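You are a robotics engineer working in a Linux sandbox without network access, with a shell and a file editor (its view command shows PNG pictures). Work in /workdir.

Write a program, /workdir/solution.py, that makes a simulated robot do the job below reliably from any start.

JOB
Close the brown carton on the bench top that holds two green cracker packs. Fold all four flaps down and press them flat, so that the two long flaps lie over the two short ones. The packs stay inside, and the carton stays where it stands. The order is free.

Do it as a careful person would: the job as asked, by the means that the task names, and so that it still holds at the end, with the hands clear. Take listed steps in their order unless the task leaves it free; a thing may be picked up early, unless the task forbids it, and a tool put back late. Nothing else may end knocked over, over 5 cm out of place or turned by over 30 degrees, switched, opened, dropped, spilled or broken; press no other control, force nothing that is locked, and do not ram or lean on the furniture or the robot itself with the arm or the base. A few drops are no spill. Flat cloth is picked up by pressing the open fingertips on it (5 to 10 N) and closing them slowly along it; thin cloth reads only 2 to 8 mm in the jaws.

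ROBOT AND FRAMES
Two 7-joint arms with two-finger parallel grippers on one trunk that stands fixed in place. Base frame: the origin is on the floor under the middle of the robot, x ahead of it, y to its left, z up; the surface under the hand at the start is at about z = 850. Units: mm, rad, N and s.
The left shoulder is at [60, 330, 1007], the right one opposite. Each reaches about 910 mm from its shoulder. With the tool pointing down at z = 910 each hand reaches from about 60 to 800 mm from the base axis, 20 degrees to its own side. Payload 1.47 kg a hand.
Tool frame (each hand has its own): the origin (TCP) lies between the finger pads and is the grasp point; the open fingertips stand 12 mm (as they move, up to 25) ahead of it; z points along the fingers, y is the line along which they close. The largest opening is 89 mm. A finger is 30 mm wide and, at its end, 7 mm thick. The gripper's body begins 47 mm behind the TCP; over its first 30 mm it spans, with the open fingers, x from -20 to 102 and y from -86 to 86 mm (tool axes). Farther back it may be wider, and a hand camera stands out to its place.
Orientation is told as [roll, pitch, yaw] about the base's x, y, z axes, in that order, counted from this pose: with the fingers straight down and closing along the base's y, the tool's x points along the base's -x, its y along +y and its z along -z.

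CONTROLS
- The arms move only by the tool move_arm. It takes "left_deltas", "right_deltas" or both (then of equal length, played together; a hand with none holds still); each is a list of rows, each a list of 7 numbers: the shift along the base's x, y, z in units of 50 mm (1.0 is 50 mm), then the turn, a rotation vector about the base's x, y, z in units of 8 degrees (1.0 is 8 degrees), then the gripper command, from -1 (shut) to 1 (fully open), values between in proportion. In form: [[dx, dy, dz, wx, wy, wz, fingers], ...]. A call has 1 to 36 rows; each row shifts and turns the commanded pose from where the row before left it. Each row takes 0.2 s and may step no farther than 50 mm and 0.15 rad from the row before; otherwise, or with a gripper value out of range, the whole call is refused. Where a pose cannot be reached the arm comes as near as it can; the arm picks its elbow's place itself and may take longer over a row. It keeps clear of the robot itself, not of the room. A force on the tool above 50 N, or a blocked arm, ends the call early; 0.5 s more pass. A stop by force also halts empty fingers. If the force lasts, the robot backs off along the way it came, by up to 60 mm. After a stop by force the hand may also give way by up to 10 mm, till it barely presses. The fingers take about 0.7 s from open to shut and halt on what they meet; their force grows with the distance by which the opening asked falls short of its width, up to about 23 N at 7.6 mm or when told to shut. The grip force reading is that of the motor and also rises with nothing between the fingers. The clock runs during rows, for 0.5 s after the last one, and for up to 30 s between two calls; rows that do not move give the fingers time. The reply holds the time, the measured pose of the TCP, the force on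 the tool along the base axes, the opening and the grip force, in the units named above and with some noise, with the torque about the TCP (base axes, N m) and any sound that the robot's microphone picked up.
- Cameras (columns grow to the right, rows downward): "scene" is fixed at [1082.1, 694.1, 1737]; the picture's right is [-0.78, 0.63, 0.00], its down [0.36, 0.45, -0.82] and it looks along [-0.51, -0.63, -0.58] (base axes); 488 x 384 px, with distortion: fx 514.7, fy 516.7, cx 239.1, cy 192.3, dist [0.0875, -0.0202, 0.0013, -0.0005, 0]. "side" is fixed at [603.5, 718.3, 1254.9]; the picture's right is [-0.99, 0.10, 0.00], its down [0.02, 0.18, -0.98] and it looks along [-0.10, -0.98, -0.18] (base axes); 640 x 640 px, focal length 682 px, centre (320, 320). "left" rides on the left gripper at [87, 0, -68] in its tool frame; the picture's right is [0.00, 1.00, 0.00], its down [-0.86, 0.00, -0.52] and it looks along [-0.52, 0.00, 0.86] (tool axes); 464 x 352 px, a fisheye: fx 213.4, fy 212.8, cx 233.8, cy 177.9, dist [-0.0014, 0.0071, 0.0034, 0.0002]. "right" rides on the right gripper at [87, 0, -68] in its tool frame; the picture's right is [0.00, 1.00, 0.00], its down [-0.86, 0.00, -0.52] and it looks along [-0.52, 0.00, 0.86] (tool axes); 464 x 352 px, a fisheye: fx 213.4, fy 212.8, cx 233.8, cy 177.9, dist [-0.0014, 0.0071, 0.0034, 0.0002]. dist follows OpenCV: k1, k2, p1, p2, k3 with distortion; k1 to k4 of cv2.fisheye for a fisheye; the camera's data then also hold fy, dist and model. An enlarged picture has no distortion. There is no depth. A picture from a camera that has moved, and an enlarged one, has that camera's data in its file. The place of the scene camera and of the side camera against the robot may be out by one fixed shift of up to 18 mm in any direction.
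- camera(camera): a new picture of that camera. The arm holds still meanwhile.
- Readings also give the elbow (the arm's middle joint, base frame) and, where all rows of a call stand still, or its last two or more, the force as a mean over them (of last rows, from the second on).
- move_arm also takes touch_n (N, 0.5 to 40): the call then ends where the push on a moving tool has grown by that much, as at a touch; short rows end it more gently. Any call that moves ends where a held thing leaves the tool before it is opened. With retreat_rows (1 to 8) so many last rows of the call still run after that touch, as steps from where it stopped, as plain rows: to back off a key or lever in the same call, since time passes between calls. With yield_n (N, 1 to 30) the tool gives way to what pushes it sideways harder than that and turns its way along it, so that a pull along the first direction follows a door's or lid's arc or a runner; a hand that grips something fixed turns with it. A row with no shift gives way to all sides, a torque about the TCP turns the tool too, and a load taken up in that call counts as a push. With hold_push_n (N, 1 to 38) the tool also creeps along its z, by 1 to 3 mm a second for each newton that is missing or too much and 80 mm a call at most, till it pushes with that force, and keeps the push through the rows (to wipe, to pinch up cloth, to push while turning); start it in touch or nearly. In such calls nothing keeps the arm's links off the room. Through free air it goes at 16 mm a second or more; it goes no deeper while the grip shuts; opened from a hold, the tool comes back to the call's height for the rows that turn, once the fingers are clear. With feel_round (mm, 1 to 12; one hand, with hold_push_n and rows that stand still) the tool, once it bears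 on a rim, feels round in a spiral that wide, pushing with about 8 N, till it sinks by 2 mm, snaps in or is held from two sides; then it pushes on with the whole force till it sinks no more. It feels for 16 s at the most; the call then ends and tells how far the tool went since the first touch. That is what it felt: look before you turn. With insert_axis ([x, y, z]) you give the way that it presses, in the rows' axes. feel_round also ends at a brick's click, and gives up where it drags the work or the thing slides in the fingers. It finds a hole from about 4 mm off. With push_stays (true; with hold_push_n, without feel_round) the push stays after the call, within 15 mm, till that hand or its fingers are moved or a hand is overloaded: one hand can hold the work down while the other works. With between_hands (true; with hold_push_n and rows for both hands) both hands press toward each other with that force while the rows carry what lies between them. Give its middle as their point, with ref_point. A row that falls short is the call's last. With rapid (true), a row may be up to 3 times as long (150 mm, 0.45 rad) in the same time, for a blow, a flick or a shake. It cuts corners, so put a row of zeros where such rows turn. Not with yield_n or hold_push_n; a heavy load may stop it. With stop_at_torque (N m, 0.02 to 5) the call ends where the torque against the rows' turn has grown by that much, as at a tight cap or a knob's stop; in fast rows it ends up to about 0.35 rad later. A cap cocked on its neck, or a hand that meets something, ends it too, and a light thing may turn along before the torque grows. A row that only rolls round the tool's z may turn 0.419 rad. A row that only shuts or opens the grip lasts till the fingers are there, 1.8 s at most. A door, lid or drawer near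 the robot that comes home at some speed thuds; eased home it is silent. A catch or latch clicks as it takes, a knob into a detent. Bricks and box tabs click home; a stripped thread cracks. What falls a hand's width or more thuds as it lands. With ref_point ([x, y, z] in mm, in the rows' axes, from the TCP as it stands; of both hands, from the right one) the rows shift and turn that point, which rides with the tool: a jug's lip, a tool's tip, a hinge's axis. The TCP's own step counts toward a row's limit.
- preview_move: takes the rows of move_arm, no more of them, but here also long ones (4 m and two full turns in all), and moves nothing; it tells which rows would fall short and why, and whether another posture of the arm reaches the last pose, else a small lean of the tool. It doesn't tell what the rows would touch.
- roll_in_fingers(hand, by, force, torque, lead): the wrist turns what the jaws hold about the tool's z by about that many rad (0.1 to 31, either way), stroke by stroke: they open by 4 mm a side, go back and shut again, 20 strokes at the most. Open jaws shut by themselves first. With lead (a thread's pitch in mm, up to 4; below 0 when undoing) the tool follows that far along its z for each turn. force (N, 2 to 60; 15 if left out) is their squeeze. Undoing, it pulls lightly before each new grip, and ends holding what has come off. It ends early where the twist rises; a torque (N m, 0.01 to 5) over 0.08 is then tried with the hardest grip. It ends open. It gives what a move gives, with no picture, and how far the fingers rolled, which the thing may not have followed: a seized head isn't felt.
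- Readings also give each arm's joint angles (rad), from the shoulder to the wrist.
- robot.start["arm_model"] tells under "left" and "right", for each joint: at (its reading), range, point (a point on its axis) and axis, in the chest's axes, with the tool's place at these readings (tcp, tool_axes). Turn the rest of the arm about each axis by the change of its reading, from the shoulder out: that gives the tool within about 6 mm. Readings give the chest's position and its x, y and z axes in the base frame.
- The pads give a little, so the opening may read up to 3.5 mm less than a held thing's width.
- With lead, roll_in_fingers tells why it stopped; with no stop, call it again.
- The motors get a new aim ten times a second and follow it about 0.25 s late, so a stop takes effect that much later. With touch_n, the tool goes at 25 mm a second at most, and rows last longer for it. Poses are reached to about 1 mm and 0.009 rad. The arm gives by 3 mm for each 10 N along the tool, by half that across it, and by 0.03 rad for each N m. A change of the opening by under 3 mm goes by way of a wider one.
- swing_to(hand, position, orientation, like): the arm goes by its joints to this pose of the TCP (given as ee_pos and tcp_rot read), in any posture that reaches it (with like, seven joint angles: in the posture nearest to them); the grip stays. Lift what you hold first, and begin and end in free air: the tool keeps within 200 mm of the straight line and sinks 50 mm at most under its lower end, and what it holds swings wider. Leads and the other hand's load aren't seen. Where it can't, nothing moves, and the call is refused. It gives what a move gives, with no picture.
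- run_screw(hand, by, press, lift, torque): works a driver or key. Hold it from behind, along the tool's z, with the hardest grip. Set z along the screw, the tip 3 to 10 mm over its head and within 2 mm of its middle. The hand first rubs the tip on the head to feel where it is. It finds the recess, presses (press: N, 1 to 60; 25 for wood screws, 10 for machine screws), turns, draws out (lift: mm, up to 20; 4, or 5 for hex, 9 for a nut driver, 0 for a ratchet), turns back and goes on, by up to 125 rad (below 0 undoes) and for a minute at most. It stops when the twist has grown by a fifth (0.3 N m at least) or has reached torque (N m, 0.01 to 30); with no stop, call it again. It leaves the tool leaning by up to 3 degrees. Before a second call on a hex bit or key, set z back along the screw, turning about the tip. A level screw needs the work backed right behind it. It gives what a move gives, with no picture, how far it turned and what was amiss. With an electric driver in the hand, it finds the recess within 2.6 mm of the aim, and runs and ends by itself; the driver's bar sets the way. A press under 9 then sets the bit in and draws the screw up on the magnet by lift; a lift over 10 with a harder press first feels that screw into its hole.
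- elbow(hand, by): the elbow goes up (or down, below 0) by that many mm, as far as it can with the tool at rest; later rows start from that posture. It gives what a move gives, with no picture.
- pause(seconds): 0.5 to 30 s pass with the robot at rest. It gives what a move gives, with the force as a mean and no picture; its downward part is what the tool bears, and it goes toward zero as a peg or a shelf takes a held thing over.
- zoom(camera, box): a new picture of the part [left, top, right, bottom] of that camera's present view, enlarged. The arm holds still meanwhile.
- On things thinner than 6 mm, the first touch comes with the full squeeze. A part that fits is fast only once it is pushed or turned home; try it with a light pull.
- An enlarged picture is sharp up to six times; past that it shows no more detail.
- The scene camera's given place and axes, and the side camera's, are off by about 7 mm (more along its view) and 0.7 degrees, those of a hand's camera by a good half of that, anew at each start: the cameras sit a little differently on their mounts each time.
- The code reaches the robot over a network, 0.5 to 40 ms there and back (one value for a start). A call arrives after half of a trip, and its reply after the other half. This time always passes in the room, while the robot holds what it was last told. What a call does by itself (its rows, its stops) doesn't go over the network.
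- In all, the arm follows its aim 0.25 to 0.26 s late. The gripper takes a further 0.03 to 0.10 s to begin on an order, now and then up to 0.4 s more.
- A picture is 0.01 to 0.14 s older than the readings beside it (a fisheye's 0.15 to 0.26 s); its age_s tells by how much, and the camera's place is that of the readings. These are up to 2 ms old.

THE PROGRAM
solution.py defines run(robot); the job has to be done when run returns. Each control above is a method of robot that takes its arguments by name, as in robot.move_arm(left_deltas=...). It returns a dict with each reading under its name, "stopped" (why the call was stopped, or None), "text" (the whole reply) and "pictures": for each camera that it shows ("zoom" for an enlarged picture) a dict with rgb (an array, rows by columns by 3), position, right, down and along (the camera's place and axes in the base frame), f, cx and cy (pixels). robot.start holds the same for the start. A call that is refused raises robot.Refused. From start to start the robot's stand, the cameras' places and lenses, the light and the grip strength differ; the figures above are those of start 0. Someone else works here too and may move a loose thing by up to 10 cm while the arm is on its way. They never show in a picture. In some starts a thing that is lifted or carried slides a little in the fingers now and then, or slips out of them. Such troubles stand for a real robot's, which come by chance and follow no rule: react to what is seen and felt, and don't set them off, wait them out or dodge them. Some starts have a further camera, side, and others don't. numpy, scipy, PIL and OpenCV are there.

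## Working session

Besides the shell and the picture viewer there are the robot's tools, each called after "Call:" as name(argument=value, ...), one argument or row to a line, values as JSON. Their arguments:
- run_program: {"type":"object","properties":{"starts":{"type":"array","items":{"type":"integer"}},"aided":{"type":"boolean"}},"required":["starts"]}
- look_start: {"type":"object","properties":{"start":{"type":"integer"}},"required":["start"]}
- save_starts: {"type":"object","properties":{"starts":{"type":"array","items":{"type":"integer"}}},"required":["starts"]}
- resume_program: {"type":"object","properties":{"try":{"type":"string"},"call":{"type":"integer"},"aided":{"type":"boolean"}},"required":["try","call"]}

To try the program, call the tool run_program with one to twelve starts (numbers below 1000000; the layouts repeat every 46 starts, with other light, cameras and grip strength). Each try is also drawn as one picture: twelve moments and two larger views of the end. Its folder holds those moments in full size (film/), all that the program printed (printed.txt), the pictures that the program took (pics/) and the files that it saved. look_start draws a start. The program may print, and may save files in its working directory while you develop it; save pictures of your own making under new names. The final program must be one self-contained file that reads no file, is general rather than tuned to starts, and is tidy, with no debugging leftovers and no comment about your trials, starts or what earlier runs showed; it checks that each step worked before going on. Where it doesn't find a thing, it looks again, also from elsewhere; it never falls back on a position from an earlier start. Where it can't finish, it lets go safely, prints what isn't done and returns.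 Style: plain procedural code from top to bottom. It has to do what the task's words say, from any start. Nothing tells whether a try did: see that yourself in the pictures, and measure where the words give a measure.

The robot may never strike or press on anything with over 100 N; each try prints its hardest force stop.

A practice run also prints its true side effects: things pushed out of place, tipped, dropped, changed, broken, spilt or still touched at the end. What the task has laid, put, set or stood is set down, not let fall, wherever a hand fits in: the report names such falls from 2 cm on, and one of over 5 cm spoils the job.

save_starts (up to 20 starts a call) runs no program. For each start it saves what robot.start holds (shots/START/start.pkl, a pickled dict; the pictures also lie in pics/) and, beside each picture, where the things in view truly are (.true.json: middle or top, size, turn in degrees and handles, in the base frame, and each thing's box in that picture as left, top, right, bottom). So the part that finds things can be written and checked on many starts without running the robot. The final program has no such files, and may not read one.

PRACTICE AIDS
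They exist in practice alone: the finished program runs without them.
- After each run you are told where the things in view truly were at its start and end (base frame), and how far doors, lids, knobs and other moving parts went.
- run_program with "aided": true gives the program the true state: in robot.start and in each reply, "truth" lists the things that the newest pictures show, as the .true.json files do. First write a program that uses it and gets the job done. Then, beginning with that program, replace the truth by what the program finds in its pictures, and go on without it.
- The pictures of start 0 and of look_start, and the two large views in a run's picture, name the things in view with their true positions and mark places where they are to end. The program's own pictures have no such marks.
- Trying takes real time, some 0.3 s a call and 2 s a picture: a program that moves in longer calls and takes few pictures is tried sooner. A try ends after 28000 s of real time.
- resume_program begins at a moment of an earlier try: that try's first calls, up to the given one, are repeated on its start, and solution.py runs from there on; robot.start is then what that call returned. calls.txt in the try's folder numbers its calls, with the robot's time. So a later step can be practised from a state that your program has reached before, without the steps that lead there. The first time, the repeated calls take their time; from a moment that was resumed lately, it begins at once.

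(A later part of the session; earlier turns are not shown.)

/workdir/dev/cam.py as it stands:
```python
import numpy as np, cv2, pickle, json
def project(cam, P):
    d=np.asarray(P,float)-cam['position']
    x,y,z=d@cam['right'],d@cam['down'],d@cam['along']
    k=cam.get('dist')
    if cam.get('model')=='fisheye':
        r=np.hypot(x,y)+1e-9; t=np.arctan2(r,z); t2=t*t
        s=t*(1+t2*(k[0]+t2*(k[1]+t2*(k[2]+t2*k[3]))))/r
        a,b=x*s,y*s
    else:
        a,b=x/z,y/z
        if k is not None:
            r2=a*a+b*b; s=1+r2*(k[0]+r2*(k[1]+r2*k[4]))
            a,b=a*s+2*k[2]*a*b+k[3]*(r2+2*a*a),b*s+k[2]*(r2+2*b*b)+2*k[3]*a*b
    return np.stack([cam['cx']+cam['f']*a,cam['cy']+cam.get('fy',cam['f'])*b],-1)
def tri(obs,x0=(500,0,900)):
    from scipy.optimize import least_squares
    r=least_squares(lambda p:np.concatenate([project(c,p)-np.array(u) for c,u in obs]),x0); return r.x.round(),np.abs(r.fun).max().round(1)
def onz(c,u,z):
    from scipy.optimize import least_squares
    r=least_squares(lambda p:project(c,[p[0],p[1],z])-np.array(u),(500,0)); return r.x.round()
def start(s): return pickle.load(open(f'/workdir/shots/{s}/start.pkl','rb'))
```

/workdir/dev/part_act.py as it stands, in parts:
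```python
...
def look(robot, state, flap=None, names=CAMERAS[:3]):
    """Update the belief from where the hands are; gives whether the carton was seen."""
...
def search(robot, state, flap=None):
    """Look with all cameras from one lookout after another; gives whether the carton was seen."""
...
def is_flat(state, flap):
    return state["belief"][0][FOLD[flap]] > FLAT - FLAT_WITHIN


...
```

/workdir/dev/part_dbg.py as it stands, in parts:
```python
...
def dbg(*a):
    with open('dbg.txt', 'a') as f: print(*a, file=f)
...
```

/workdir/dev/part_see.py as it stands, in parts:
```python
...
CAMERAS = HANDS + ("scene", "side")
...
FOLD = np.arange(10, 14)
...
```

View /workdir/dev/m1.png

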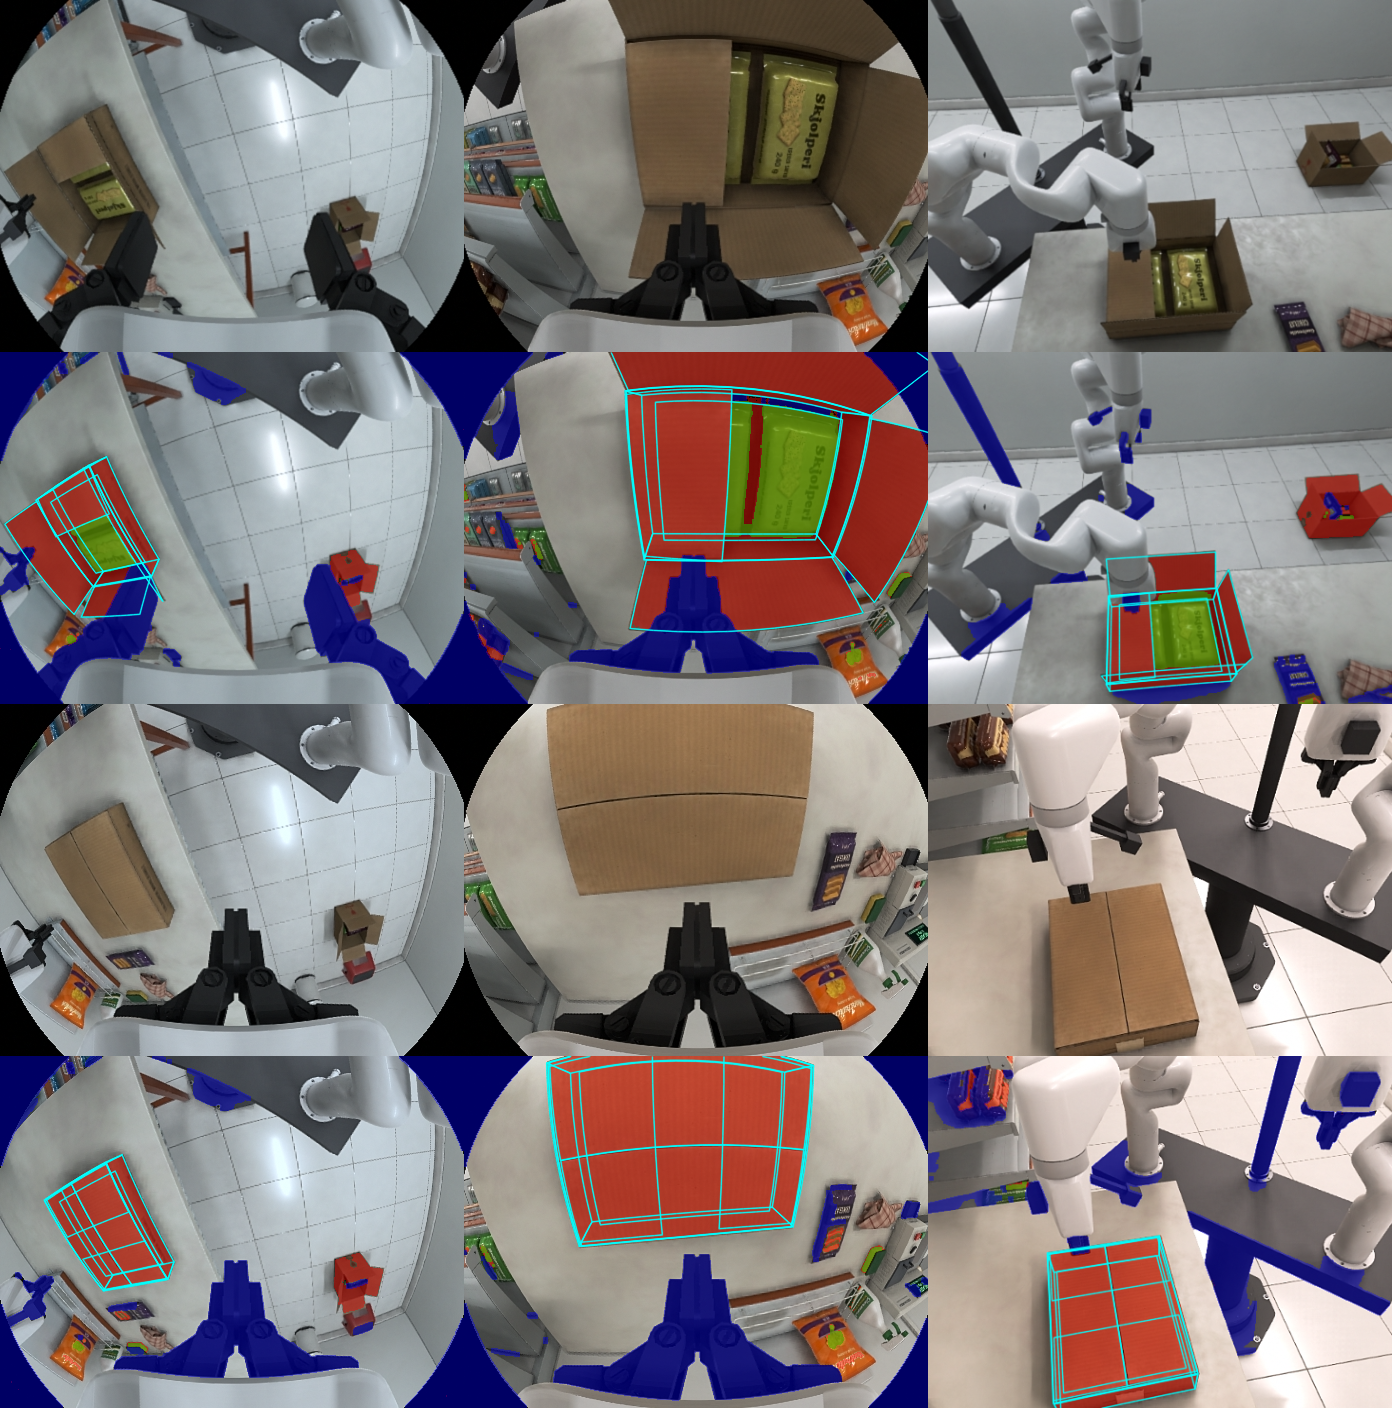

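```bash
cd /workdir && cmp solution.py dev/final_v1.py && echo same && cat dev/part_act.py
```

```text
same


def loosened(belief, flap=None):
    """The belief after some time: the carton may have been moved, and this flap swung."""
    loose = np.r_[X, Y, YAW, FOLD]
    spread = [60, 60, 0.3] + [1.0 if other == flap else 0.15 for other in range(4)]
    covariance = belief[1].copy()
    covariance[loose, :] = covariance[:, loose] = 0
    covariance[loose, loose] = np.square(spread)
    return belief[0], covariance


def with_felt_rim(belief, rim):
    """The belief corrected by the height of the rim as the fingers felt it."""
    mean, covariance = belief
    gain = covariance[:, RIM] / (covariance[RIM, RIM] + 2.0 ** 2)
    return mean + gain * (rim - mean[RIM]), covariance - np.outer(gain, covariance[RIM])


def misfit(model, views):
    """Share of the drawn carton that the views contradict; 1 where they see too little of it."""
    seen, wrong = np.sum([overlap(model, view) for view in views], axis=0)
    return wrong / seen if seen > 0.2 else 1.0


def has_moved(before, after):
    """Whether the carton's corners lie elsewhere in one model than in the other."""
    swing = abs(after[YAW] - before[YAW]) * np.hypot(after[LENGTH], after[WIDTH]) / 2
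    return np.linalg.norm((after - before)[[X, Y]]) + swing > 18


def find_carton(views):
    """A first belief about an open carton with green packs in it, or None."""
    belief = first_belief()
    guesses = np.tile(belief[0], (6, 1))
    guesses[:, [X, Y]] = likely_place(views)
    guesses[:, YAW] = np.arange(6) * np.pi / 6
    model, covariance = fit(guesses, views, belief)
    drawn = seen = 0.0
    for view in views:
        rays, shares, _ = view[BLURS[1]]
        packs = render(model[None], view, rays, BLURS[1])[0, :, 1]
        drawn, seen = drawn + packs.sum(), seen + packs @ shares[:, 1]
    holds_packs = drawn > 20 and seen > 0.6 * drawn
    return (model, covariance) if holds_packs and misfit(model, views) < MISFIT else None


def follow_carton(views, belief):
    """The belief brought up to date with new views, or None. A moved carton is sought more widely."""
    found = fit([belief[0]], views, belief)
    if has_moved(belief[0], found[0]) or misfit(found[0], views) > MISFIT / 2:
        guesses = np.tile(belief[0], (7, 1))
        guesses[:4, [X, Y]] += [[70, 0], [-70, 0], [0, 70], [0, -70]]
        guesses[4:, [X, Y]] = likely_place(views)
        guesses[4:, YAW] += [-0.4, 0, 0.4]
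        found = min(found, fit(guesses, views, belief), key=lambda other: misfit(other[0], views))
    return found if misfit(found[0], views) < MISFIT else None


# ---------------------------------------------------------------- moving and looking

def rows_through(start, poses, step, turn_step=0.13):
    """Rows that take a shut hand from the start pose through these poses."""
    rows = []
    for (origin, was), (target, turn) in zip([start] + poses, poses):
        shift, swing = target - origin, Rotation.from_matrix(turn @ was.T).as_rotvec()
        count = int(np.ceil(max(np.linalg.norm(shift) / step, np.linalg.norm(swing) / turn_step, 1)))
        rows += [np.r_[shift / count / 50, swing / count / np.radians(8), -1].tolist()] * count
    return rows


def fingertips(state, hand):
    tcp, turn = tool_pose(state["reading"], hand)
    return tcp + TIP * turn[:, 2]


def is_at(state, hand, pose):
    tcp, turn = tool_pose(state["reading"], hand)
    return np.linalg.norm(tcp - pose[0]) < 12 and np.allclose(turn, pose[1], atol=0.1)


def move(robot, state, hand, poses, step=40.0, **guard):
    """Move a hand through these poses; gives whether it arrived without being stopped."""
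    rows = rows_through(tool_pose(state["reading"], hand), poses, step)
    for first in range(0, len(rows), 36):
        state["reading"] = robot.move_arm(**{hand + "_deltas": rows[first:first + 36]}, **guard)
        if state["reading"]["stopped"]:
            return False
    return is_at(state, hand, poses[-1])


def clear_height(model):
    """Height of the fingertips at which they pass over all flaps."""
    return model[RIM] + model[WIDTH] / 2 + HEADROOM


def rise_clear(robot, state, hand):
    """Lift the fingertips above all flaps: back along the tool, and leaning where reach runs out."""
    top = clear_height((state["belief"] or first_belief())[0])
    tcp, turn = tool_pose(state["reading"], hand)
    rise = top - fingertips(state, hand)[2]
    if rise < 15 or move(robot, state, hand, [(tcp + turn[:, 2] * rise / turn[2, 2], turn)], step=25):
        return True
    tip = np.r_[fingertips(state, hand)[:2], top]
    turn = Rotation.from_rotvec(0.4 * unit(np.cross(tip - SHOULDER[hand], UP))).as_matrix() @ turn
    return move(robot, state, hand, [(tip - TIP * turn[:, 2], turn)], step=25)


def withdraw(robot, state, hand, lookout=LOOKOUTS[0]):
    """Take a hand clear of the flaps and to a lookout, elbow up; gives whether it got there."""
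    if not rise_clear(robot, state, hand):
        return False
    x, y, z, yaw = lookout
    side = 1 if hand == "left" else -1
    place = np.array([x, side * y, z], float)
    pose = place, Rotation.from_euler("z", side * yaw).as_matrix() @ TOOL_DOWN
    wound = abs(state["reading"][hand + "_joint angles"][6] - POSTURE[6]) > 2
    if not wound and not is_at(state, hand, pose):
        move(robot, state, hand, [pose])
    if wound or abs(state["reading"][hand + "_joint angles"][2] - POSTURE[2]) > 0.4:
        try:
            state["reading"] = robot.swing_to(hand=hand, position=place.tolist(),
                                              orientation=[0, 0, side * yaw], like=POSTURE)
        except robot.Refused:
            move(robot, state, hand, [pose])
    return is_at(state, hand, pose)


def look(robot, state, flap=None, names=CAMERAS[:3]):
    """Update the belief from where the hands are; gives whether the carton was seen."""
    state["reading"] = robot.pause(seconds=0.5)
    views = [make_view(name, robot.camera(camera=name)["pictures"][name], state["reading"]) for name in names]
    if state["belief"] is None:
        belief = find_carton(views)
    else:
        belief = follow_carton(views, loosened(state["belief"], flap))
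    state["belief"] = belief or state["belief"]
    return belief is not None


def search(robot, state, flap=None):
    """Look with all cameras from one lookout after another; gives whether the carton was seen."""
    for lookout in LOOKOUTS:
        for hand in HANDS:
            withdraw(robot, state, hand, lookout)
        if look(robot, state, flap, state["cameras"]):
            return True
    return False


# ---------------------------------------------------------------- folding

def upright_tool(model, hand):
    """Fingers down and square to the carton, turned so that the wrist is well within its range."""
    offset = model[[X, Y]] - SHOULDER[hand][:2]
    easy = np.arctan2(offset[1], offset[0]) + (1.1 if hand == "left" else -1.1)
    yaw = easy + (model[YAW] - easy + np.pi / 4) % (np.pi / 2) - np.pi / 4
    return Rotation.from_euler("z", yaw).as_matrix() @ TOOL_DOWN


def reach_for(model, flap, hand, tip):
    """A pose for the fingertips at this point over a flap, and how much the arm stretches for it.

    To gain reach the hand leans along the hinge and slides toward the hinge's nearer end, but it
    keeps to the middle where it dips between the long flaps. A stretch above 1 is out of reach.
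    """
    middle, _, half = hinge(model, flap)
    away = unit(half) * np.sign(half @ (middle - SHOULDER[hand]))
    slide = np.linalg.norm(half) - 45
    if flap < 2:
        slide *= np.clip((tip[2] - middle[2]) / (model[WIDTH] / 2 - OVERLAP), 0, 1)
    upright = upright_tool(model, hand)
    for stretch in np.arange(0, 1.03, 0.02):
        turn = Rotation.from_rotvec(np.cross(away, UP) * stretch * 0.85).as_matrix() @ upright
        tcp = tip - away * stretch * slide - TIP * turn[:, 2]
        arm = tcp - WRIST * turn[:, 2] - SHOULDER[hand]
        if np.linalg.norm(arm - WRIST_OFFSET * unit(arm - turn[:, 2] * (arm @ turn[:, 2]))) < ARM:
            break
    return (tcp, turn), stretch


def plan_stroke(model, flap, hand):
    """Poses above the flap, beside it, along its arc to just past flat and above it again."""
    middle, inward, _ = hinge(model, flap)
    length = model[WIDTH] / 2
    finger = 15.0 if abs(upright_tool(model, hand)[:, 0] @ inward) > 0.7 else 7.0
    arc = []
    for fold in np.linspace(min(model[FOLD[flap]], 1.2), FLAT, 16):
        lever = length if fold < 0 else length - OVERLAP
        across = lever * np.sin(fold) - finger - CARD / 2 * np.cos(fold)
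        height = lever * np.cos(fold) + (CARD / 2 * np.sin(fold) if fold >= 0 else -OVERLAP)
        arc.append(middle + across * inward + height * UP)
    beside = arc[0] - STANDOFF * inward + STANDOFF * max(np.sin(model[FOLD[flap]]), 0) * UP
    top = clear_height(model)
    lift = [np.r_[arc[-1][:2], z] for z in np.linspace(arc[-1][2], top, 5)[1:]]
    tips = [np.r_[beside[:2], top], beside] + arc + [arc[-1] - 28 * UP] + lift
    poses, stretches = zip(*[reach_for(model, flap, hand, tip) for tip in tips])
    effort = 400 * max(stretches) + np.linalg.norm(beside - SHOULDER[hand])
    return {"hand": hand, "above": poses[0], "beside": poses[1], "arc": list(poses[2:-4]),
            "lift": list(poses[-4:]), "flat": arc[-1][2], "effort": effort}


def choose_stroke(robot, state, flap):
    """The stroke of the hand that reaches this flap more easily, with the other one withdrawn."""
    plans = [plan_stroke(state["belief"][0], flap, hand) for hand in HANDS]
    for plan in sorted(plans, key=lambda plan: plan["effort"]):
        hand = plan["hand"]
        if not withdraw(robot, state, HANDS[1 - HANDS.index(hand)]):
            continue
        poses = [plan["above"], plan["beside"]] + plan["arc"] + plan["lift"]
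        rows = rows_through(tool_pose(state["reading"], hand), poses, 1000, np.pi)
        if "every row is in reach" in robot.preview_move(**{hand + "_deltas": rows})["text"]:
            return plan
    return None


def still_in_place(robot, state, flap):
    """Look again: is the carton, with this flap, where the stroke was planned for?"""
    before = state["belief"][0]
    if not look(robot, state):
        return False
    after = state["belief"][0]
    return not has_moved(before, after) and abs(after - before)[FOLD[flap]] < 0.2


def is_flat(state, flap):
    return state["belief"][0][FOLD[flap]] > FLAT - FLAT_WITHIN


def stroke(robot, state, flap):
    """Go behind a flap, sweep it down, press it and look at it; gives what went wrong, or None."""
    plan = choose_stroke(robot, state, flap)
    if plan is None:
        return "neither hand has a free way to it"
    hand = plan["hand"]
    if not move(robot, state, hand, [plan["above"]]):
        return "the hand did not get above it"
    if not still_in_place(robot, state, flap):
        return "the carton was not where it had been"

    plan = plan_stroke(state["belief"][0], flap, hand)
    if not move(robot, state, hand, [plan["above"], plan["beside"]], touch_n=TOUCH):
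        return "the fingers met something on the way down"
    if not still_in_place(robot, state, flap):
        return "the carton was not where it had been"

    model, covariance = state["belief"]
    plan = plan_stroke(model, flap, hand)
    if move(robot, state, hand, plan["arc"], touch_n=TOUCH):
        return "the fingers did not feel it come to its stop"
    felt = fingertips(state, hand)[2]
    if abs(felt - plan["flat"]) > min(8 + 5 * np.sqrt(covariance[RIM, RIM]), 25):
        return "the fingers were not stopped at the height of the rim"

    state["reading"] = robot.move_arm(**{hand + "_deltas": [[0, 0, 0, 0, 0, 0, -1]] * 10}, hold_push_n=PRESS)
    if state["reading"][hand + "_wrist_force"][2] < PRESS / 2 or fingertips(state, hand)[2] < felt - 8:
        return "it gave way under the press"
    if not move(robot, state, hand, plan["lift"], step=25):
        return "the hand did not get clear of it"
    if not (look(robot, state, flap) or search(robot, state, flap)):
        return "the carton was not to be seen"
    if not is_flat(state, flap):
        return "it did not stay down"
    state["belief"] = with_felt_rim(state["belief"], model[RIM] + felt - plan["flat"])
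    return None


def distance_to(state, flap):
    return np.linalg.norm(hinge(state["belief"][0], flap)[0][:2])


def flap_name(state, flap):
    near = distance_to(state, flap) < distance_to(state, flap ^ 1)
    return f"{'near' if near else 'far'} {'short' if flap < 2 else 'long'} flap"


def fold_flap(robot, state, flap):
    """Fold one flap, starting over from a new look after any trouble; gives whether it is flat."""
    for _ in range(ATTEMPTS):
        trouble = stroke(robot, state, flap)
        if trouble is None:
            return True
        print(f"The {flap_name(state, flap)} is not done yet: {trouble}.")
        if not search(robot, state, flap):
            print("The carton is not to be seen.")
            return False
    return False


def close_carton(robot, state):
    """Do the job; gives what is not done, or None."""
    pictures = robot.start["pictures"]
    state["belief"] = find_carton([make_view(name, pictures[name], robot.start) for name in state["cameras"]])
    if not search(robot, state):
        return "no open carton with green packs is to be seen, so no flap is folded"

    pending = sorted(range(4), key=lambda flap: (flap >= 2, distance_to(state, flap)))
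    for _ in range(3):
        while pending and fold_flap(robot, state, pending[0]):
            pending.pop(0)
        if pending:
            break
        if not search(robot, state):
            return "the flaps were folded, but the carton was not to be seen for the last check"
        pending = [flap for flap in (2, 3) if not is_flat(state, flap)]
        if not pending:
            return None
    return "not pressed flat: " + ", ".join(flap_name(state, flap) for flap in pending)


def run(robot):
    cameras = [name for name in CAMERAS if name in robot.start["pictures"]]
    state = {"reading": robot.start, "belief": None, "cameras": cameras}
    try:
        undone = close_carton(robot, state)
    except robot.Refused as refusal:
        undone = f"the robot refused a call ({refusal})"
    clear = [withdraw(robot, state, hand) for hand in HANDS]
    if not all(clear):
        print("A hand did not get back to its rest.")
    print(f"Not done: {undone}." if undone else "The carton is closed, with the long flaps flat over the short ones.")
```

```bash
cd /workdir && cat dev/part_see.py; ls runs | tail -50
```

```text
"""Close the open carton on the bench: fold the two short flaps in, then the two long ones.

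The carton is found by fitting a box with four hinged flaps to the brown and green parts of the
pictures. Each flap is swept down along its arc with shut fingers and pressed onto its stop.
Lengths are in mm, angles in rad and forces in N.
"""
import cv2
import numpy as np
from scipy.ndimage import binary_fill_holes
from scipy.spatial.transform import Rotation

UP = np.array([0.0, 0.0, 1.0])
BENCH = 850.0                       # height of the bench top
CARD = 4.0                          # thickness of the card
FLAT = np.pi / 2                    # a flap's fold: 0 is upright, below 0 it leans outward

HANDS = ("left", "right")
CAMERAS = HANDS + ("scene", "side")
SHOULDER = {"left": np.array([60.0, 330.0, 1007.0]), "right": np.array([60.0, -330.0, 1007.0])}
TOOL_DOWN = np.diag([-1.0, 1.0, -1.0])
WRIST = 247.0                       # from the TCP back to the wrist, along the tool
WRIST_OFFSET = 76.0                 # and across it, toward the shoulder
ARM = 622.0                         # greatest distance from shoulder to wrist that is used
TIP = 25.0                          # the shut fingertips stand this far ahead of the TCP

# Places of the left hand (x, y, z, yaw) from which to look; the right hand's are their mirror
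# images. At the first one a hand rests, high and close to the body, clear of bench and shelves.
LOOKOUTS = ((310, 205, 1245, 0.5), (430, 170, 1270, 0.2), (300, 170, 1310, 0.8))
POSTURE = [0.46, -0.3, 0.0, 1.55, 0.0, 1.9, -2.18]      # joints at rest: elbow up, wrist unwound

OVERLAP = 30.0                      # how far past a flap's free edge the fingertips reach
STANDOFF = 25.0                     # gap between fingers and flap on the way down
HEADROOM = 50.0                     # gap between fingertips and upright flaps on the way over
TOUCH = 3.0                         # force at which a move near the carton stops
PRESS = 8.0                         # force with which a flap is pressed flat
FLAT_WITHIN = np.radians(7)
ATTEMPTS = 6

# The model is one vector: the carton's place, its size, the size and depth of the packs' top,
# the four folds (two short flaps, two long ones), and each camera's shift and turn on its mount.
X, Y, YAW, LENGTH, WIDTH, RIM, FOOT, PACK_LENGTH, PACK_WIDTH, PACK_DEPTH = range(10)
FOLD = np.arange(10, 14)
MOUNT = {name: np.arange(14 + 6 * i, 20 + 6 * i) for i, name in enumerate(CAMERAS)}
NUDGE = np.array([0.1, 0.1, 1e-3] + [0.1] * 7 + [1e-3] * 4 + ([0.1] * 3 + [2e-4] * 3) * 4)
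BLURS = (0.10, 0.04, 0.015)         # angular widths at which outlines are compared, coarse to fine
MISFIT = 0.05                       # share of the carton that the pictures may contradict


def unit(v):
    return v / (np.linalg.norm(v, axis=-1, keepdims=True) + 1e-12)


def tool_pose(reading, hand):
    turn = Rotation.from_euler("xyz", reading[hand + "_tcp_rot"]).as_matrix()
    return np.array(reading[hand + "_ee_pos"], float), turn @ TOOL_DOWN


# ---------------------------------------------------------------- pictures

def colour_masks(rgb):
    """Pixels of the carton with its packs, of the packs alone, and those too dark or shiny to tell."""
    image = cv2.GaussianBlur(rgb.astype(np.float32), (0, 0), 0.8) + 4
    red = np.log(image[..., 0] / image[..., 1])
    yellow = np.log(image[..., 1] / image[..., 2])
    light = image.max(axis=2)
    pale = (light >= np.percentile(light, 60)) & (abs(red) < 0.2) & (abs(yellow) < 0.25)
    if pale.any():
        red, yellow = red - np.median(red[pale]), yellow - np.median(yellow[pale])
        light = light / np.median(light[pale])
    warm = (red > -0.05) & (red < 0.34) & (yellow > red)
    green = warm & (yellow > 0.3 + 0.8 * red)
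    carton = green | (warm & (red > 0.08) & (red + yellow > 0.26))
    dark = cv2.morphologyEx(((light < 0.35) & ~carton).astype(np.uint8), cv2.MORPH_OPEN, np.ones((3, 3)))
    green = cv2.morphologyEx(green.astype(np.uint8), cv2.MORPH_OPEN, np.ones((3, 3)))
    green = cv2.morphologyEx(green, cv2.MORPH_CLOSE, np.ones((7, 7))) > 0
    carton |= green
    glare = binary_fill_holes(carton) & ~carton & (light > 1)
    return carton, green, glare | ((cv2.dilate(dark, np.ones((3, 3))) > 0) & ~green)


def pixel_rays(picture, columns, rows):
    """Unit rays through these pixels, in the camera's axes."""
    a = (columns - picture["cx"]) / picture["f"]
    b = (rows - picture["cy"]) / picture.get("fy", picture["f"])
    fisheye = picture.get("model") == "fisheye"
    dist = picture.get("dist", np.zeros(5))
    terms = dist[:4] if fisheye else [dist[0], dist[1], dist[4]]
    seen = np.hypot(a, b) + 1e-9
    radius = seen
    for _ in range(6):
        radius = seen / (1 + sum(k * radius ** (2 * i + 2) for i, k in enumerate(terms)))
    angle = radius if fisheye else np.arctan(radius)
    return np.stack([np.sin(angle) * a / seen, np.sin(angle) * b / seen, np.cos(angle)], axis=-1)


def behind_robot(name, picture, reading, rays, axes):
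    """Rays that one of the arms may hide."""
    hidden = np.zeros(len(rays), bool)
    for hand in HANDS:
        if hand == name:
            hidden |= rays[:, 1] > 0.55 * rays[:, 2]
            continue
        tcp, turn = tool_pose(reading, hand)
        wrist = tcp - WRIST * turn[:, 2]
        chain = [SHOULDER[hand], np.array(reading[hand + "_elbow"]), wrist, tcp - 90 * turn[:, 2]]
        balls = [(point, 105.0) for i in range(3) for point in np.linspace(chain[i], chain[i + 1], 6)]
        balls += [(tcp, 45.0), (tcp + turn @ [87, 0, -75], 45.0)]
        for centre, radius in balls:
            offset = axes @ (centre - picture["position"])
            hidden |= rays @ offset > np.sqrt(max(offset @ offset - radius ** 2, 0.0))
    return hidden


def make_view(name, picture, reading):
    """A picture as rays with their share of carton and of green, once for each blur."""
    axes = np.array([picture["right"], picture["down"], picture["along"]])
    masks = np.dstack(colour_masks(picture["rgb"])).astype(np.float32)
    view = {"name": name, "position": np.array(picture["position"]), "axes": axes}
    for blur in BLURS:
        stride = max(2, round(blur * picture["f"] / 2.5))
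        high, wide = masks.shape[0] // stride, masks.shape[1] // stride
        shares = cv2.resize(masks[:high * stride, :wide * stride], (wide, high), interpolation=cv2.INTER_AREA)
        shares = shares.reshape(-1, 3)
        rows, columns = (np.indices((high, wide)).reshape(2, -1) + 0.5) * stride - 0.5
        rays = pixel_rays(picture, columns, rows)
        known = (shares[:, 2] < 0.5) & ~behind_robot(name, picture, reading, rays, axes)
        shares = np.minimum(shares[known, :2] / (1 - shares[known, 2:]), 1)
        view[blur] = rays[known], shares, (stride / picture["f"]) ** 2
    return view


# ---------------------------------------------------------------- the carton's model

def hinge(model, flap):
    """Middle of a flap's hinge, the level way inward from it, and half of the hinge as a vector."""
    heading = model[..., YAW] + (0, np.pi, np.pi / 2, -np.pi / 2)[flap]
    inward = -np.stack([np.cos(heading), np.sin(heading), 0 * heading], axis=-1)
    depth, span, rise = (LENGTH, WIDTH, 0.0) if flap < 2 else (WIDTH, LENGTH, CARD)
    middle = model[..., [X, Y, RIM]] - inward * model[..., [depth]] / 2 + rise * UP
    return middle, inward, np.cross(UP, inward) * model[..., [span]] / 2


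def faces(models):
    """Corners of the four flaps, the four walls, the mouth and the packs' top, for each model."""
    flaps, walls = [], []
    for flap in range(4):
        middle, inward, half = hinge(models, flap)
        fold = models[:, [FOLD[flap]]]
        edge = middle + models[:, [WIDTH]] / 2 * (np.sin(fold) * inward + np.cos(fold) * UP)
        foot = middle - (middle[:, 2:] - models[:, [FOOT]]) * UP
        cut = half - CARD * unit(half)
        flaps.append([middle - cut, middle + cut, edge + cut, edge - cut])
        walls.append([middle - half, middle + half, foot + half, foot - half])
    mouth = walls[2][:2] + walls[3][:2]
    along = hinge(models, 0)[1] * models[:, [PACK_LENGTH]] / 2
    across = hinge(models, 2)[1] * models[:, [PACK_WIDTH]] / 2
    top = models[:, [X, Y, RIM]] - models[:, [PACK_DEPTH]] * UP
    packs = [top + along + across, top + along - across, top - along - across, top - along + across]
    return np.moveaxis(np.array(flaps + walls + [mouth, packs]), 2, 0)


def render(models, view, rays, blur):
    """The share of carton and of green that each model puts on each ray."""
    mount = models[:, None, None, MOUNT[view["name"]]]
    corners = (faces(models) - view["position"]) @ view["axes"].T - mount[..., :3]
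    corners = corners + np.cross(mount[..., 3:], corners)
    normals = unit(np.cross(corners, np.roll(corners, -1, axis=2)))
    facing = np.sign(np.sum(normals[:, :, 0] * corners[:, :, 2], axis=-1))
    normals = (normals * facing[..., None, None] / blur).astype(np.float32)
    inside = normals.reshape(-1, 3) @ rays.T.astype(np.float32)
    inside = np.clip(inside + 0.5, 0, 1).reshape(len(models), -1, 4, len(rays))
    cover = np.maximum(inside[:, :, :2] + inside[:, :, 2:] - 1, 0).prod(axis=2)
    flaps = np.minimum(cover[:, :4].sum(axis=1), 1)
    walls = (cover[:, 4:8] * (facing[:, 4:8, None] < 0)).sum(axis=1)
    carton = np.minimum(flaps + walls + cover[:, 8], 1)
    return np.stack([carton, cover[:, 8] * cover[:, 9] * (1 - flaps)], axis=-1)


def weights(view, blur):
    """Weights of a ray's two misfits, such that a stretch of outline counts as one measurement."""
    return np.array([1.0, 0.5]) * np.sqrt(view[blur][2] * blur / 0.15) / (0.003 + 0.1 * blur)


def costs(models, views, belief, blur):
    """How badly each model agrees with the views and with what was believed before."""
    offsets = models - belief[0]
    total = np.sum(offsets @ np.linalg.inv(belief[1]) * offsets, axis=1)
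    for view in views:
        rays, shares, _ = view[blur]
        total += np.sum(((render(models, view, rays, blur) - shares) * weights(view, blur)) ** 2, axis=(1, 2))
    return total


def refine(model, views, belief, blur, steps):
    """Gauss-Newton fit from this model on; gives the fitted model and its covariance."""
    prior = np.linalg.inv(belief[1])
    for _ in range(steps):
        normal, pull = prior.copy(), prior @ (belief[0] - model)
        for view in views:
            rays, shares, _ = view[blur]
            drawn = render(model[None], view, rays, blur)[0]
            outline = np.any((drawn > 0.01) & (drawn < 0.99), axis=1)
            if not outline.any():
                continue
            free = np.r_[:FOLD[-1] + 1, MOUNT[view["name"]]]
            weight = weights(view, blur)
            nudged = render(model + np.diag(NUDGE)[free], view, rays[outline], blur)
            slopes = ((nudged - drawn[outline]) * weight).reshape(len(free), -1) / NUDGE[free, None]
            normal[np.ix_(free, free)] += slopes @ slopes.T
            pull[free] += slopes @ ((shares[outline] - drawn[outline]) * weight).ravel()
        step = np.linalg.solve(normal, pull)
        model = model + step
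        model[FOLD] = np.clip(model[FOLD], -1.3, FLAT + 0.1)
        if np.all(abs(step) < 4 * NUDGE):
            break
    return model, np.linalg.inv(normal)


def best_folds(model, views, belief, blur):
    """Try each flap over its whole swing, so that no fit is left in a wrong dip."""
    for index in FOLD:
        trials = np.tile(model, (17, 1))
        trials[1:, index] = np.linspace(-1.05, FLAT, 16)
        model = trials[np.argmin(costs(trials, views, belief, blur))]
    return model


def fit(guesses, views, belief):
    """Fit coarsely from each guess, then finely from the best."""
    coarse, middling, fine = BLURS
    models = np.array([refine(guess, views, belief, coarse, 15)[0] for guess in guesses])
    model = models[np.argmin(costs(models, views, belief, coarse) + 1e6 * (models[:, LENGTH] < models[:, WIDTH]))]
    for _ in range(2):
        model = refine(best_folds(model, views, belief, middling), views, belief, middling, 8)[0]
    return refine(model, views, belief, fine, 8)


def overlap(model, view):
    """Solid angles of the drawn carton that the view can see, and that it contradicts."""
    blur = BLURS[1]
    rays, shares, area = view[blur]
    drawn = render(model[None], view, rays, blur)[0, :, 0]
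    near = render(model[None], view, rays, 3 * blur)[0, :, 0] > 0
    return area * drawn.sum(), area * np.sum(near & (abs(drawn - shares[:, 0]) > 0.6))


def likely_place(views):
    """The place over the bench on which the carton's colours fall in most views."""
    edges = np.arange(100, 1201, 20), np.arange(-800, 801, 20)
    votes = np.zeros((len(edges[0]) - 1, len(edges[1]) - 1), np.float32)
    for view in views:
        rays, shares, _ = view[BLURS[-1]]
        rays = rays @ view["axes"]
        for colour in range(2):
            hits = rays[(shares[:, colour] > 0.5) & (rays[:, 2] < -0.1)]
            points = view["position"] + hits * ((BENCH + 70 - view["position"][2]) / hits[:, 2:])
            votes += np.histogram2d(points[:, 0], points[:, 1], edges)[0] > 0
    votes = cv2.GaussianBlur(votes ** 2, (0, 0), 3)
    i, j = np.unravel_index(np.argmax(votes), votes.shape)
    return edges[0][i] + 10, edges[1][j] + 10


def first_belief():
    """Mean and covariance of the model before anything is seen: some open carton on the bench."""
    mean = [600, 0, 0, 300, 220, BENCH + 90, BENCH, 240, 180, 20] + [-0.2] * 4 + [0] * 24
    spread = [500, 500, 10, 80, 60, 50, 6, 60, 50, 15] + [0.6] * 4
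    spread += ([3] * 3 + [0.005] * 3) * 2 + ([10] * 3 + [0.01] * 3) * 2
    return np.array(mean, float), np.diag(np.square(spread))
012_start14
012_start15
012_start16
012_start17
012_start18
012_start19
013_start20
013_start21
013_start22
013_start23
013_start24
013_start25
014_start20
014_start26
014_start28
014_start29
014_start30
014_start34
019_start303
019_start314
019_start5324
019_start5326
019_start70342
019_start900362
020_start1001
020_start137503
020_start14290
020_start2047
020_start25871
020_start266914
020_start3113
020_start391025
020_start48662
020_start544436
020_start708847
020_start983258
021_start161803
021_start222229
021_start31415
021_start333358
021_start470011
021_start57722
021_start602214
021_start6180
021_start777
021_start815309
021_start86403
021_start999331
022_start815309
022_start999331
```

```bash
cd /workdir && cat dev/t_replay.py; echo ------; cat dev/t_show.py; echo -----; cat runs/021_start999331/printed.txt runs/021_start815309/printed.txt; ls runs/021_start999331 runs/021_start999331/pics | head -100; cat runs/021_start999331/calls.txt | cut -c1-140
```

```text
import sys,glob,pickle,json
from whole import *
from t_see import draw
np.set_printoptions(linewidth=200,suppress=True)
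rows=[]
for s,k in ((999331,3),(815309,12)):
    L=pickle.load(open(f'../runs/022_start{s}/log.pkl','rb'))
    looks=[i for i,e in enumerate(L) if e[0]=='look']
    files=sorted(glob.glob(f'../runs/021_start{s}/pics/*.png'))[4:]
    n=sum(L[i][2] for i in looks[:k]); i=looks[k]; e=L[i]
    views=[];pics=[]
    for p,f in zip(L[i-e[2]:i],files[n:]):
        pic=dict(p[2]); pic['rgb']=cv2.imread(f)[:,:,::-1].copy(); j=json.load(open(f[:-3]+'json'))
        print(f[-14:],np.round(np.array(j['position'])-pic['position'],1))
        for key in ('position','right','down','along'): pic[key]=np.array(j[key])
        views.append(make_view(p[1],pic,p[3])); pics.append((p[1],pic))
    b=follow_carton(views,loosened(e[3],e[1])); m=b[0]
    print(s,'flap',e[1],np.degrees(m[FOLD]).round(1),'sd',np.degrees(np.sqrt(np.diag(b[1]))[FOLD]).round(1),misfit(m,views))
    T=np.tile(m,(13,1)); T[:,FOLD[e[1]]]=np.radians(np.arange(60,97,3)); c=costs(T,views,loosened(e[3],e[1]),BLURS[2]); print((c-c.min()).round(1))
    rows.append(np.hstack([cv2.resize(p['rgb'][:,:,::-1],(464,352)) for n,p in pics])); rows.append(np.hstack([draw(m,n,p) for n,p in pics]))
cv2.imwrite('m1.png',np.vstack(rows))
------
import sys
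from whole import *
from cam import start
from t_see import misfit, draw
rows=[]
for s in map(int,sys.argv[1:]):
    d=start(s); cams=['left','right','scene']
    views=[make_view(n,d['pictures'][n],d) for n in cams]
    b=first_belief(); G=np.tile(b[0],(6,1)); G[:,[X,Y]]=likely_place(views); G[:,YAW]=np.arange(6)*np.pi/6
    m,C=fit(G,views,b); print(s,m[:14].round(2),[misfit(m,v) for v in views])
    p=d['pictures']['scene']
    rows.append(np.hstack([cv2.resize(p['rgb'][:,:,::-1],(464,352)),draw(m,'scene',p),draw(m,'right',d['pictures']['right'])]))
cv2.imwrite('m1.png',np.vstack(rows))
-----
The near short flap is not done yet: it did not stay down.
The carton is closed, with the long flaps flat over the short ones.
The far long flap is not done yet: it did not stay down.
The carton is closed, with the long flaps flat over the short ones.
runs/021_start999331:
calls.txt
film
film.png
pics
printed.txt
solution.py

runs/021_start999331/pics:
000_left.json
000_left.png
000_right.json
000_right.png
000_scene.json
000_scene.png
000_side.json
000_side.png
005_left.json
005_left.png
006_right.json
006_right.png
007_scene.json
007_scene.png
008_side.json
008_side.png
012_left.json
012_left.png
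013_right.json
013_right.png
014_scene.json
014_scene.png
018_left.json
018_left.png
019_right.json
019_right.png
020_scene.json
020_scene.png
027_left.json
027_left.png
028_right.json
028_right.png
029_scene.json
029_scene.png
033_left.json
033_left.png
034_right.json
034_right.png
035_scene.json
035_scene.png
036_side.json
036_side.png
041_left.json
041_left.png
042_right.json
042_right.png
043_scene.json
043_scene.png
047_left.json
047_left.png
048_right.json
048_right.png
049_scene.json
049_scene.png
056_left.json
056_left.png
057_right.json
057_right.png
058_scene.json
058_scene.png
064_left.json
064_left.png
065_right.json
065_right.png
066_scene.json
066_scene.png
070_left.json
070_left.png
071_right.json
071_right.png
072_scene.json
072_scene.png
078_left.json
078_left.png
079_right.json
079_right.png
080_scene.json
080_scene.png
086_left.json
086_left.png
087_right.json
087_right.png
088_scene.json
088_scene.png
092_left.json
092_left.png
093_right.json
093_right.png
094_scene.json
094_scene.png
100_left.json
1 9.7 s swing_to
2 11.1 s move_arm
3 12.1 s pause
4 12.2 s camera
5 12.2 s camera
6 12.3 s camera
7 12.4 s camera
8 14.0 s preview_move
9 15.8 s move_arm
10 16.9 s pause
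11 16.9 s camera
12 16.9 s camera
13 17.0 s camera
14 22.7 s move_arm
15 23.7 s pause
16 23.7 s camera
17 23.8 s camera
18 23.8 s camera
19 33.9 s move_arm
20 36.5 s move_arm
21 38.6 s move_arm
22 39.6 s pause
23 39.6 s camera
24 39.6 s camera
25 39.7 s camera
26 47.9 s move_arm
27 48.9 s pause
28 48.9 s camera
29 49.0 s camera
30 49.0 s camera
31 49.1 s camera
32 54.7 s preview_move
33 57.7 s move_arm
34 58.8 s pause
35 58.8 s camera
36 58.8 s camera
37 58.9 s camera
38 67.7 s move_arm
39 68.7 s pause
40 68.7 s camera
41 68.8 s camera
42 68.8 s camera
43 76.7 s move_arm
44 79.2 s move_arm
45 81.3 s move_arm
46 82.4 s pause
47 82.4 s camera
48 82.4 s camera
49 82.5 s camera
50 86.8 s move_arm
51 86.8 s preview_move
52 90.1 s move_arm
53 91.1 s pause
54 91.1 s camera
55 91.2 s camera
56 91.3 s camera
57 98.1 s move_arm
58 99.1 s pause
59 99.1 s camera
60 99.2 s camera
61 99.3 s camera
62 109.2 s move_arm
63 111.7 s move_arm
64 113.8 s move_arm
65 114.8 s pause
66 114.8 s camera
67 114.9 s camera
68 115.0 s camera
69 120.1 s move_arm
70 120.1 s preview_move
71 122.6 s move_arm
72 123.6 s pause
73 123.6 s camera
74 123.7 s camera
75 123.8 s camera
76 130.1 s move_arm
77 131.1 s pause
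78 131.1 s camera
79 131.2 s camera
80 131.2 s camera
81 142.9 s move_arm
82 145.5 s move_arm
83 147.6 s move_arm
84 148.6 s pause
85 148.6 s camera
86 148.7 s camera
87 148.7 s camera
88 156.1 s preview_move
89 158.6 s move_arm
90 159.6 s pause
91 159.6 s camera
92 159.7 s camera
93 159.7 s camera
94 167.9 s move_arm
95 168.9 s pause
96 168.9 s camera
97 168.9 s camera
98 169.0 s camera
99 179.8 s move_arm
100 182.4 s move_arm
101 184.5 s move_arm
102 185.5 s pause
103 185.5 s camera
104 185.6 s camera
105 185.6 s camera
106 191.7 s move_arm
107 192.7 s pause
108 192.8 s camera
109 192.8 s camera
110 192.9 s camera
111 193.0 s camera
```

```bash
cd /workdir && cat dev/part_dbg.py && cp dev/part_act.py dev/part_act_v1.py && python - <<'E'
p='dev/part_act.py'
s=open(p).read()
old='''    if not (look(robot, state, flap) or search(robot, state, flap)):
        return "the carton was not to be seen"
'''
new='''    seen_flat = look(robot, state, flap) and is_flat(state, flap)
    if not seen_flat and not search(robot, state, flap):
        return "the carton was not to be seen"
'''
assert old in s
s=s.replace(old,new)
old='''    """Go behind a flap, sweep it down, press it and look at it; gives what went wrong, or None."""
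'''
new='''    """Go behind a flap, sweep it down, press it and look at it; gives what went wrong, or None.

    From straight above a fold is hard to judge, so a doubtful one is looked at from a lookout too.
    """
'''
assert old in s
s=s.replace(old,new)
open(p,'w').write(s)
E
diff dev/part_act_v1.py dev/part_act.py; ls shots | head -3; cat shots/0/pics/000_scene.true.json | head -60
```

```text
# ---- development wrapper
import pickle, time
np.set_printoptions(linewidth=200, suppress=True)
LOG = []
def dbg(*a):
    with open('dbg.txt', 'a') as f: print(*a, file=f)
def _truth(r):
    T = {t['name']: t for t in r.get('truth', [])}
    try: return {n: T['spare carton ' + n + ' flap'] for n in ('left', 'right', 'front', 'back')}
    except KeyError: return None
def _compare(m, T):
    P = {n: np.array(T[n]['pivot']) for n in T}
    c = (P['left'] + P['right']) / 2; d = P['left'] - P['right']; out = []
    for n in P:
        k = np.argmin([np.linalg.norm(hinge(m, k)[0] - P[n]) for k in range(4)]); out.append(np.degrees(m[FOLD[k]]) + T[n]['now'])
    return 'true', c[:2], [T[n]['now'] for n in T], 'err', np.r_[m[X] - c[0], m[Y] - c[1], (np.degrees(m[YAW] - np.arctan2(d[1], d[0])) + 90) % 180 - 90, m[LENGTH] - 326, m[WIDTH] - 246, m[RIM] - 922, out].round(1)
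_make_view = make_view
def make_view(name, picture, reading):
    LOG.append(('pic', name, picture, {k: v for k, v in reading.items() if k != 'pictures'}))
    return _make_view(name, picture, reading)
_misfit = misfit
LAST = {}
def misfit(model, views):
    o = np.array([overlap(model, v) for v in views]); LAST['mf'] = '%.3f' % (o[:, 1].sum() / max(o[:, 0].sum(), 1e-9)) + ' ' + ' '.join('%.3f/%.2f' % (w, a) for a, w in o)
    return _misfit(model, views)
_look = look
def look(robot, state, flap=None, names=CAMERAS[:3]):
    before = state['belief']; t = time.process_time()
    ok = _look(robot, state, flap, names)
    LOG.append(('look', flap, len(names), before, ok))
    m = state['belief'][0] if state['belief'] else None; T = _truth(state['reading'])
    if m is not None:
        dbg('look', state['reading']['time'], ok, LAST['mf'], '%.1fs' % (time.process_time() - t), *(_compare(m, T) if T else (m[[X, Y]].round(), np.degrees(m[YAW]).round(1), m[[LENGTH, WIDTH, RIM]].round(), np.degrees(m[FOLD]).round(1))))
    return ok
_move = move
def move(robot, state, hand, poses, step=40.0, **guard):
    r0 = state['reading']
    ok = _move(robot, state, hand, poses, step, **guard); r = state['reading']
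    dbg('  move', hand, ok, r['time'], 'F0', r0[hand + '_wrist_force'], 'tip', fingertips(state, hand).round(), 'lean %.0f' % np.degrees(np.arccos(min(1, -tool_pose(r, hand)[1][2, 2]))), 'elbow', np.round(r[hand + '_elbow']), 'j', np.round(r[hand + '_joint angles'], 2), (r['stopped'] or '')[:75])
    return ok
_run = run
def run(robot):
    _run(robot)
    if 'truth' in robot.start: pickle.dump(LOG, open('log.pkl', 'wb'))
_run2 = run
class _Spy:
    def __init__(self, robot): self._r = robot
    def __getattr__(self, k): return getattr(self._r, k)
    def preview_move(self, **kw):
        r = self._r.preview_move(**kw)
        if 'every row is in reach' not in r['text']: dbg('  preview', list(kw), r['text'][:600])
        return r
    def swing_to(self, **kw):
        try: r = self._r.swing_to(**kw)
        except self._r.Refused as e:
            dbg('  swing refused', kw['hand'], e); raise
        h = kw['hand']; dbg('  swing', h, r['time'], r[h + '_ee_pos'], np.round(r[h + '_elbow']), r[h + '_joint angles'], r['stopped'])
        return r
def run(robot):
    _run2(_Spy(robot))
231c231,234
<     """Go behind a flap, sweep it down, press it and look at it; gives what went wrong, or None."""
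---
>     """Go behind a flap, sweep it down, press it and look at it; gives what went wrong, or None.
> 
>     From straight above a fold is hard to judge, so a doubtful one is looked at from a lookout too.
>     """
260c263,264
<     if not (look(robot, state, flap) or search(robot, state, flap)):
---
>     seen_flat = look(robot, state, flap) and is_flat(state, flap)
>     if not seen_flat and not search(robot, state, flap):
0
1
10
{"time_s": 0.0, "things": [{"name": "spare carton left flap", "centre": [769.0, 76.0, 983.0], "handles": [[773.0, 81.0, 1038.0]], "moves": "turns", "axis": [-0.71, 0.71, 0.0], "pivot": [763.0, 71.0, 922.0], "now": 7.0, "shut_open": [-90.0, 60.0], "box": [103, 280, 229, 328]}, {"name": "spare carton right flap", "centre": [530.0, -162.0, 983.0], "handles": [[527.0, -166.0, 1038.0]], "moves": "turns", "axis": [0.71, -0.71, 0.0], "pivot": [534.0, -159.0, 922.0], "now": 5.0, "shut_open": [-90.0, 60.0], "box": [149, 175, 245, 223]}, {"name": "spare carton front flap", "centre": [538.0, 67.0, 977.0], "handles": [[516.0, 89.0, 1021.0]], "moves": "turns", "axis": [-0.71, -0.71, 0.0], "pivot": [562.0, 42.0, 927.0], "now": 35.2, "shut_open": [-90.0, 60.0], "box": [231, 191, 276, 324]}, {"name": "spare carton back flap", "centre": [738.0, -133.0, 988.0], "handles": [[741.0, -136.0, 1042.0]], "moves": "turns", "axis": [0.71, 0.71, 0.0], "pivot": [735.0, -130.0, 927.0], "now": 4.0, "shut_open": [-90.0, 60.0], "box": [98, 177, 151, 315]}]}
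```

```bash
cd /workdir && cat > dev/part_doubt.py <<'E'


# ---- development wrapper: every close look after a press reads the flap as 78 degrees
_look_d = look
def look(robot, state, flap=None, names=None):
    ok = _look_d(robot, state, flap, names or CAMERAS[:3])
    if names is None and flap is not None:
        m = state['belief'][0].copy(); m[FOLD[flap]] = np.radians(78)
        state['belief'] = m, state['belief'][1]
    elif flap is not None:
        b = state['belief']
        dbg('  RECHECK flap', flap, 'fold %.1f sd %.1f' % (np.degrees(b[0][FOLD[flap]]), np.degrees(np.sqrt(b[1][FOLD[flap], FOLD[flap]]))), len(names))
    return ok
E
cat dev/part_see.py dev/part_act.py dev/part_dbg.py dev/part_doubt.py > solution.py && python -c "import ast;ast.parse(open('solution.py').read())" && echo ok
```

```text
ok
```

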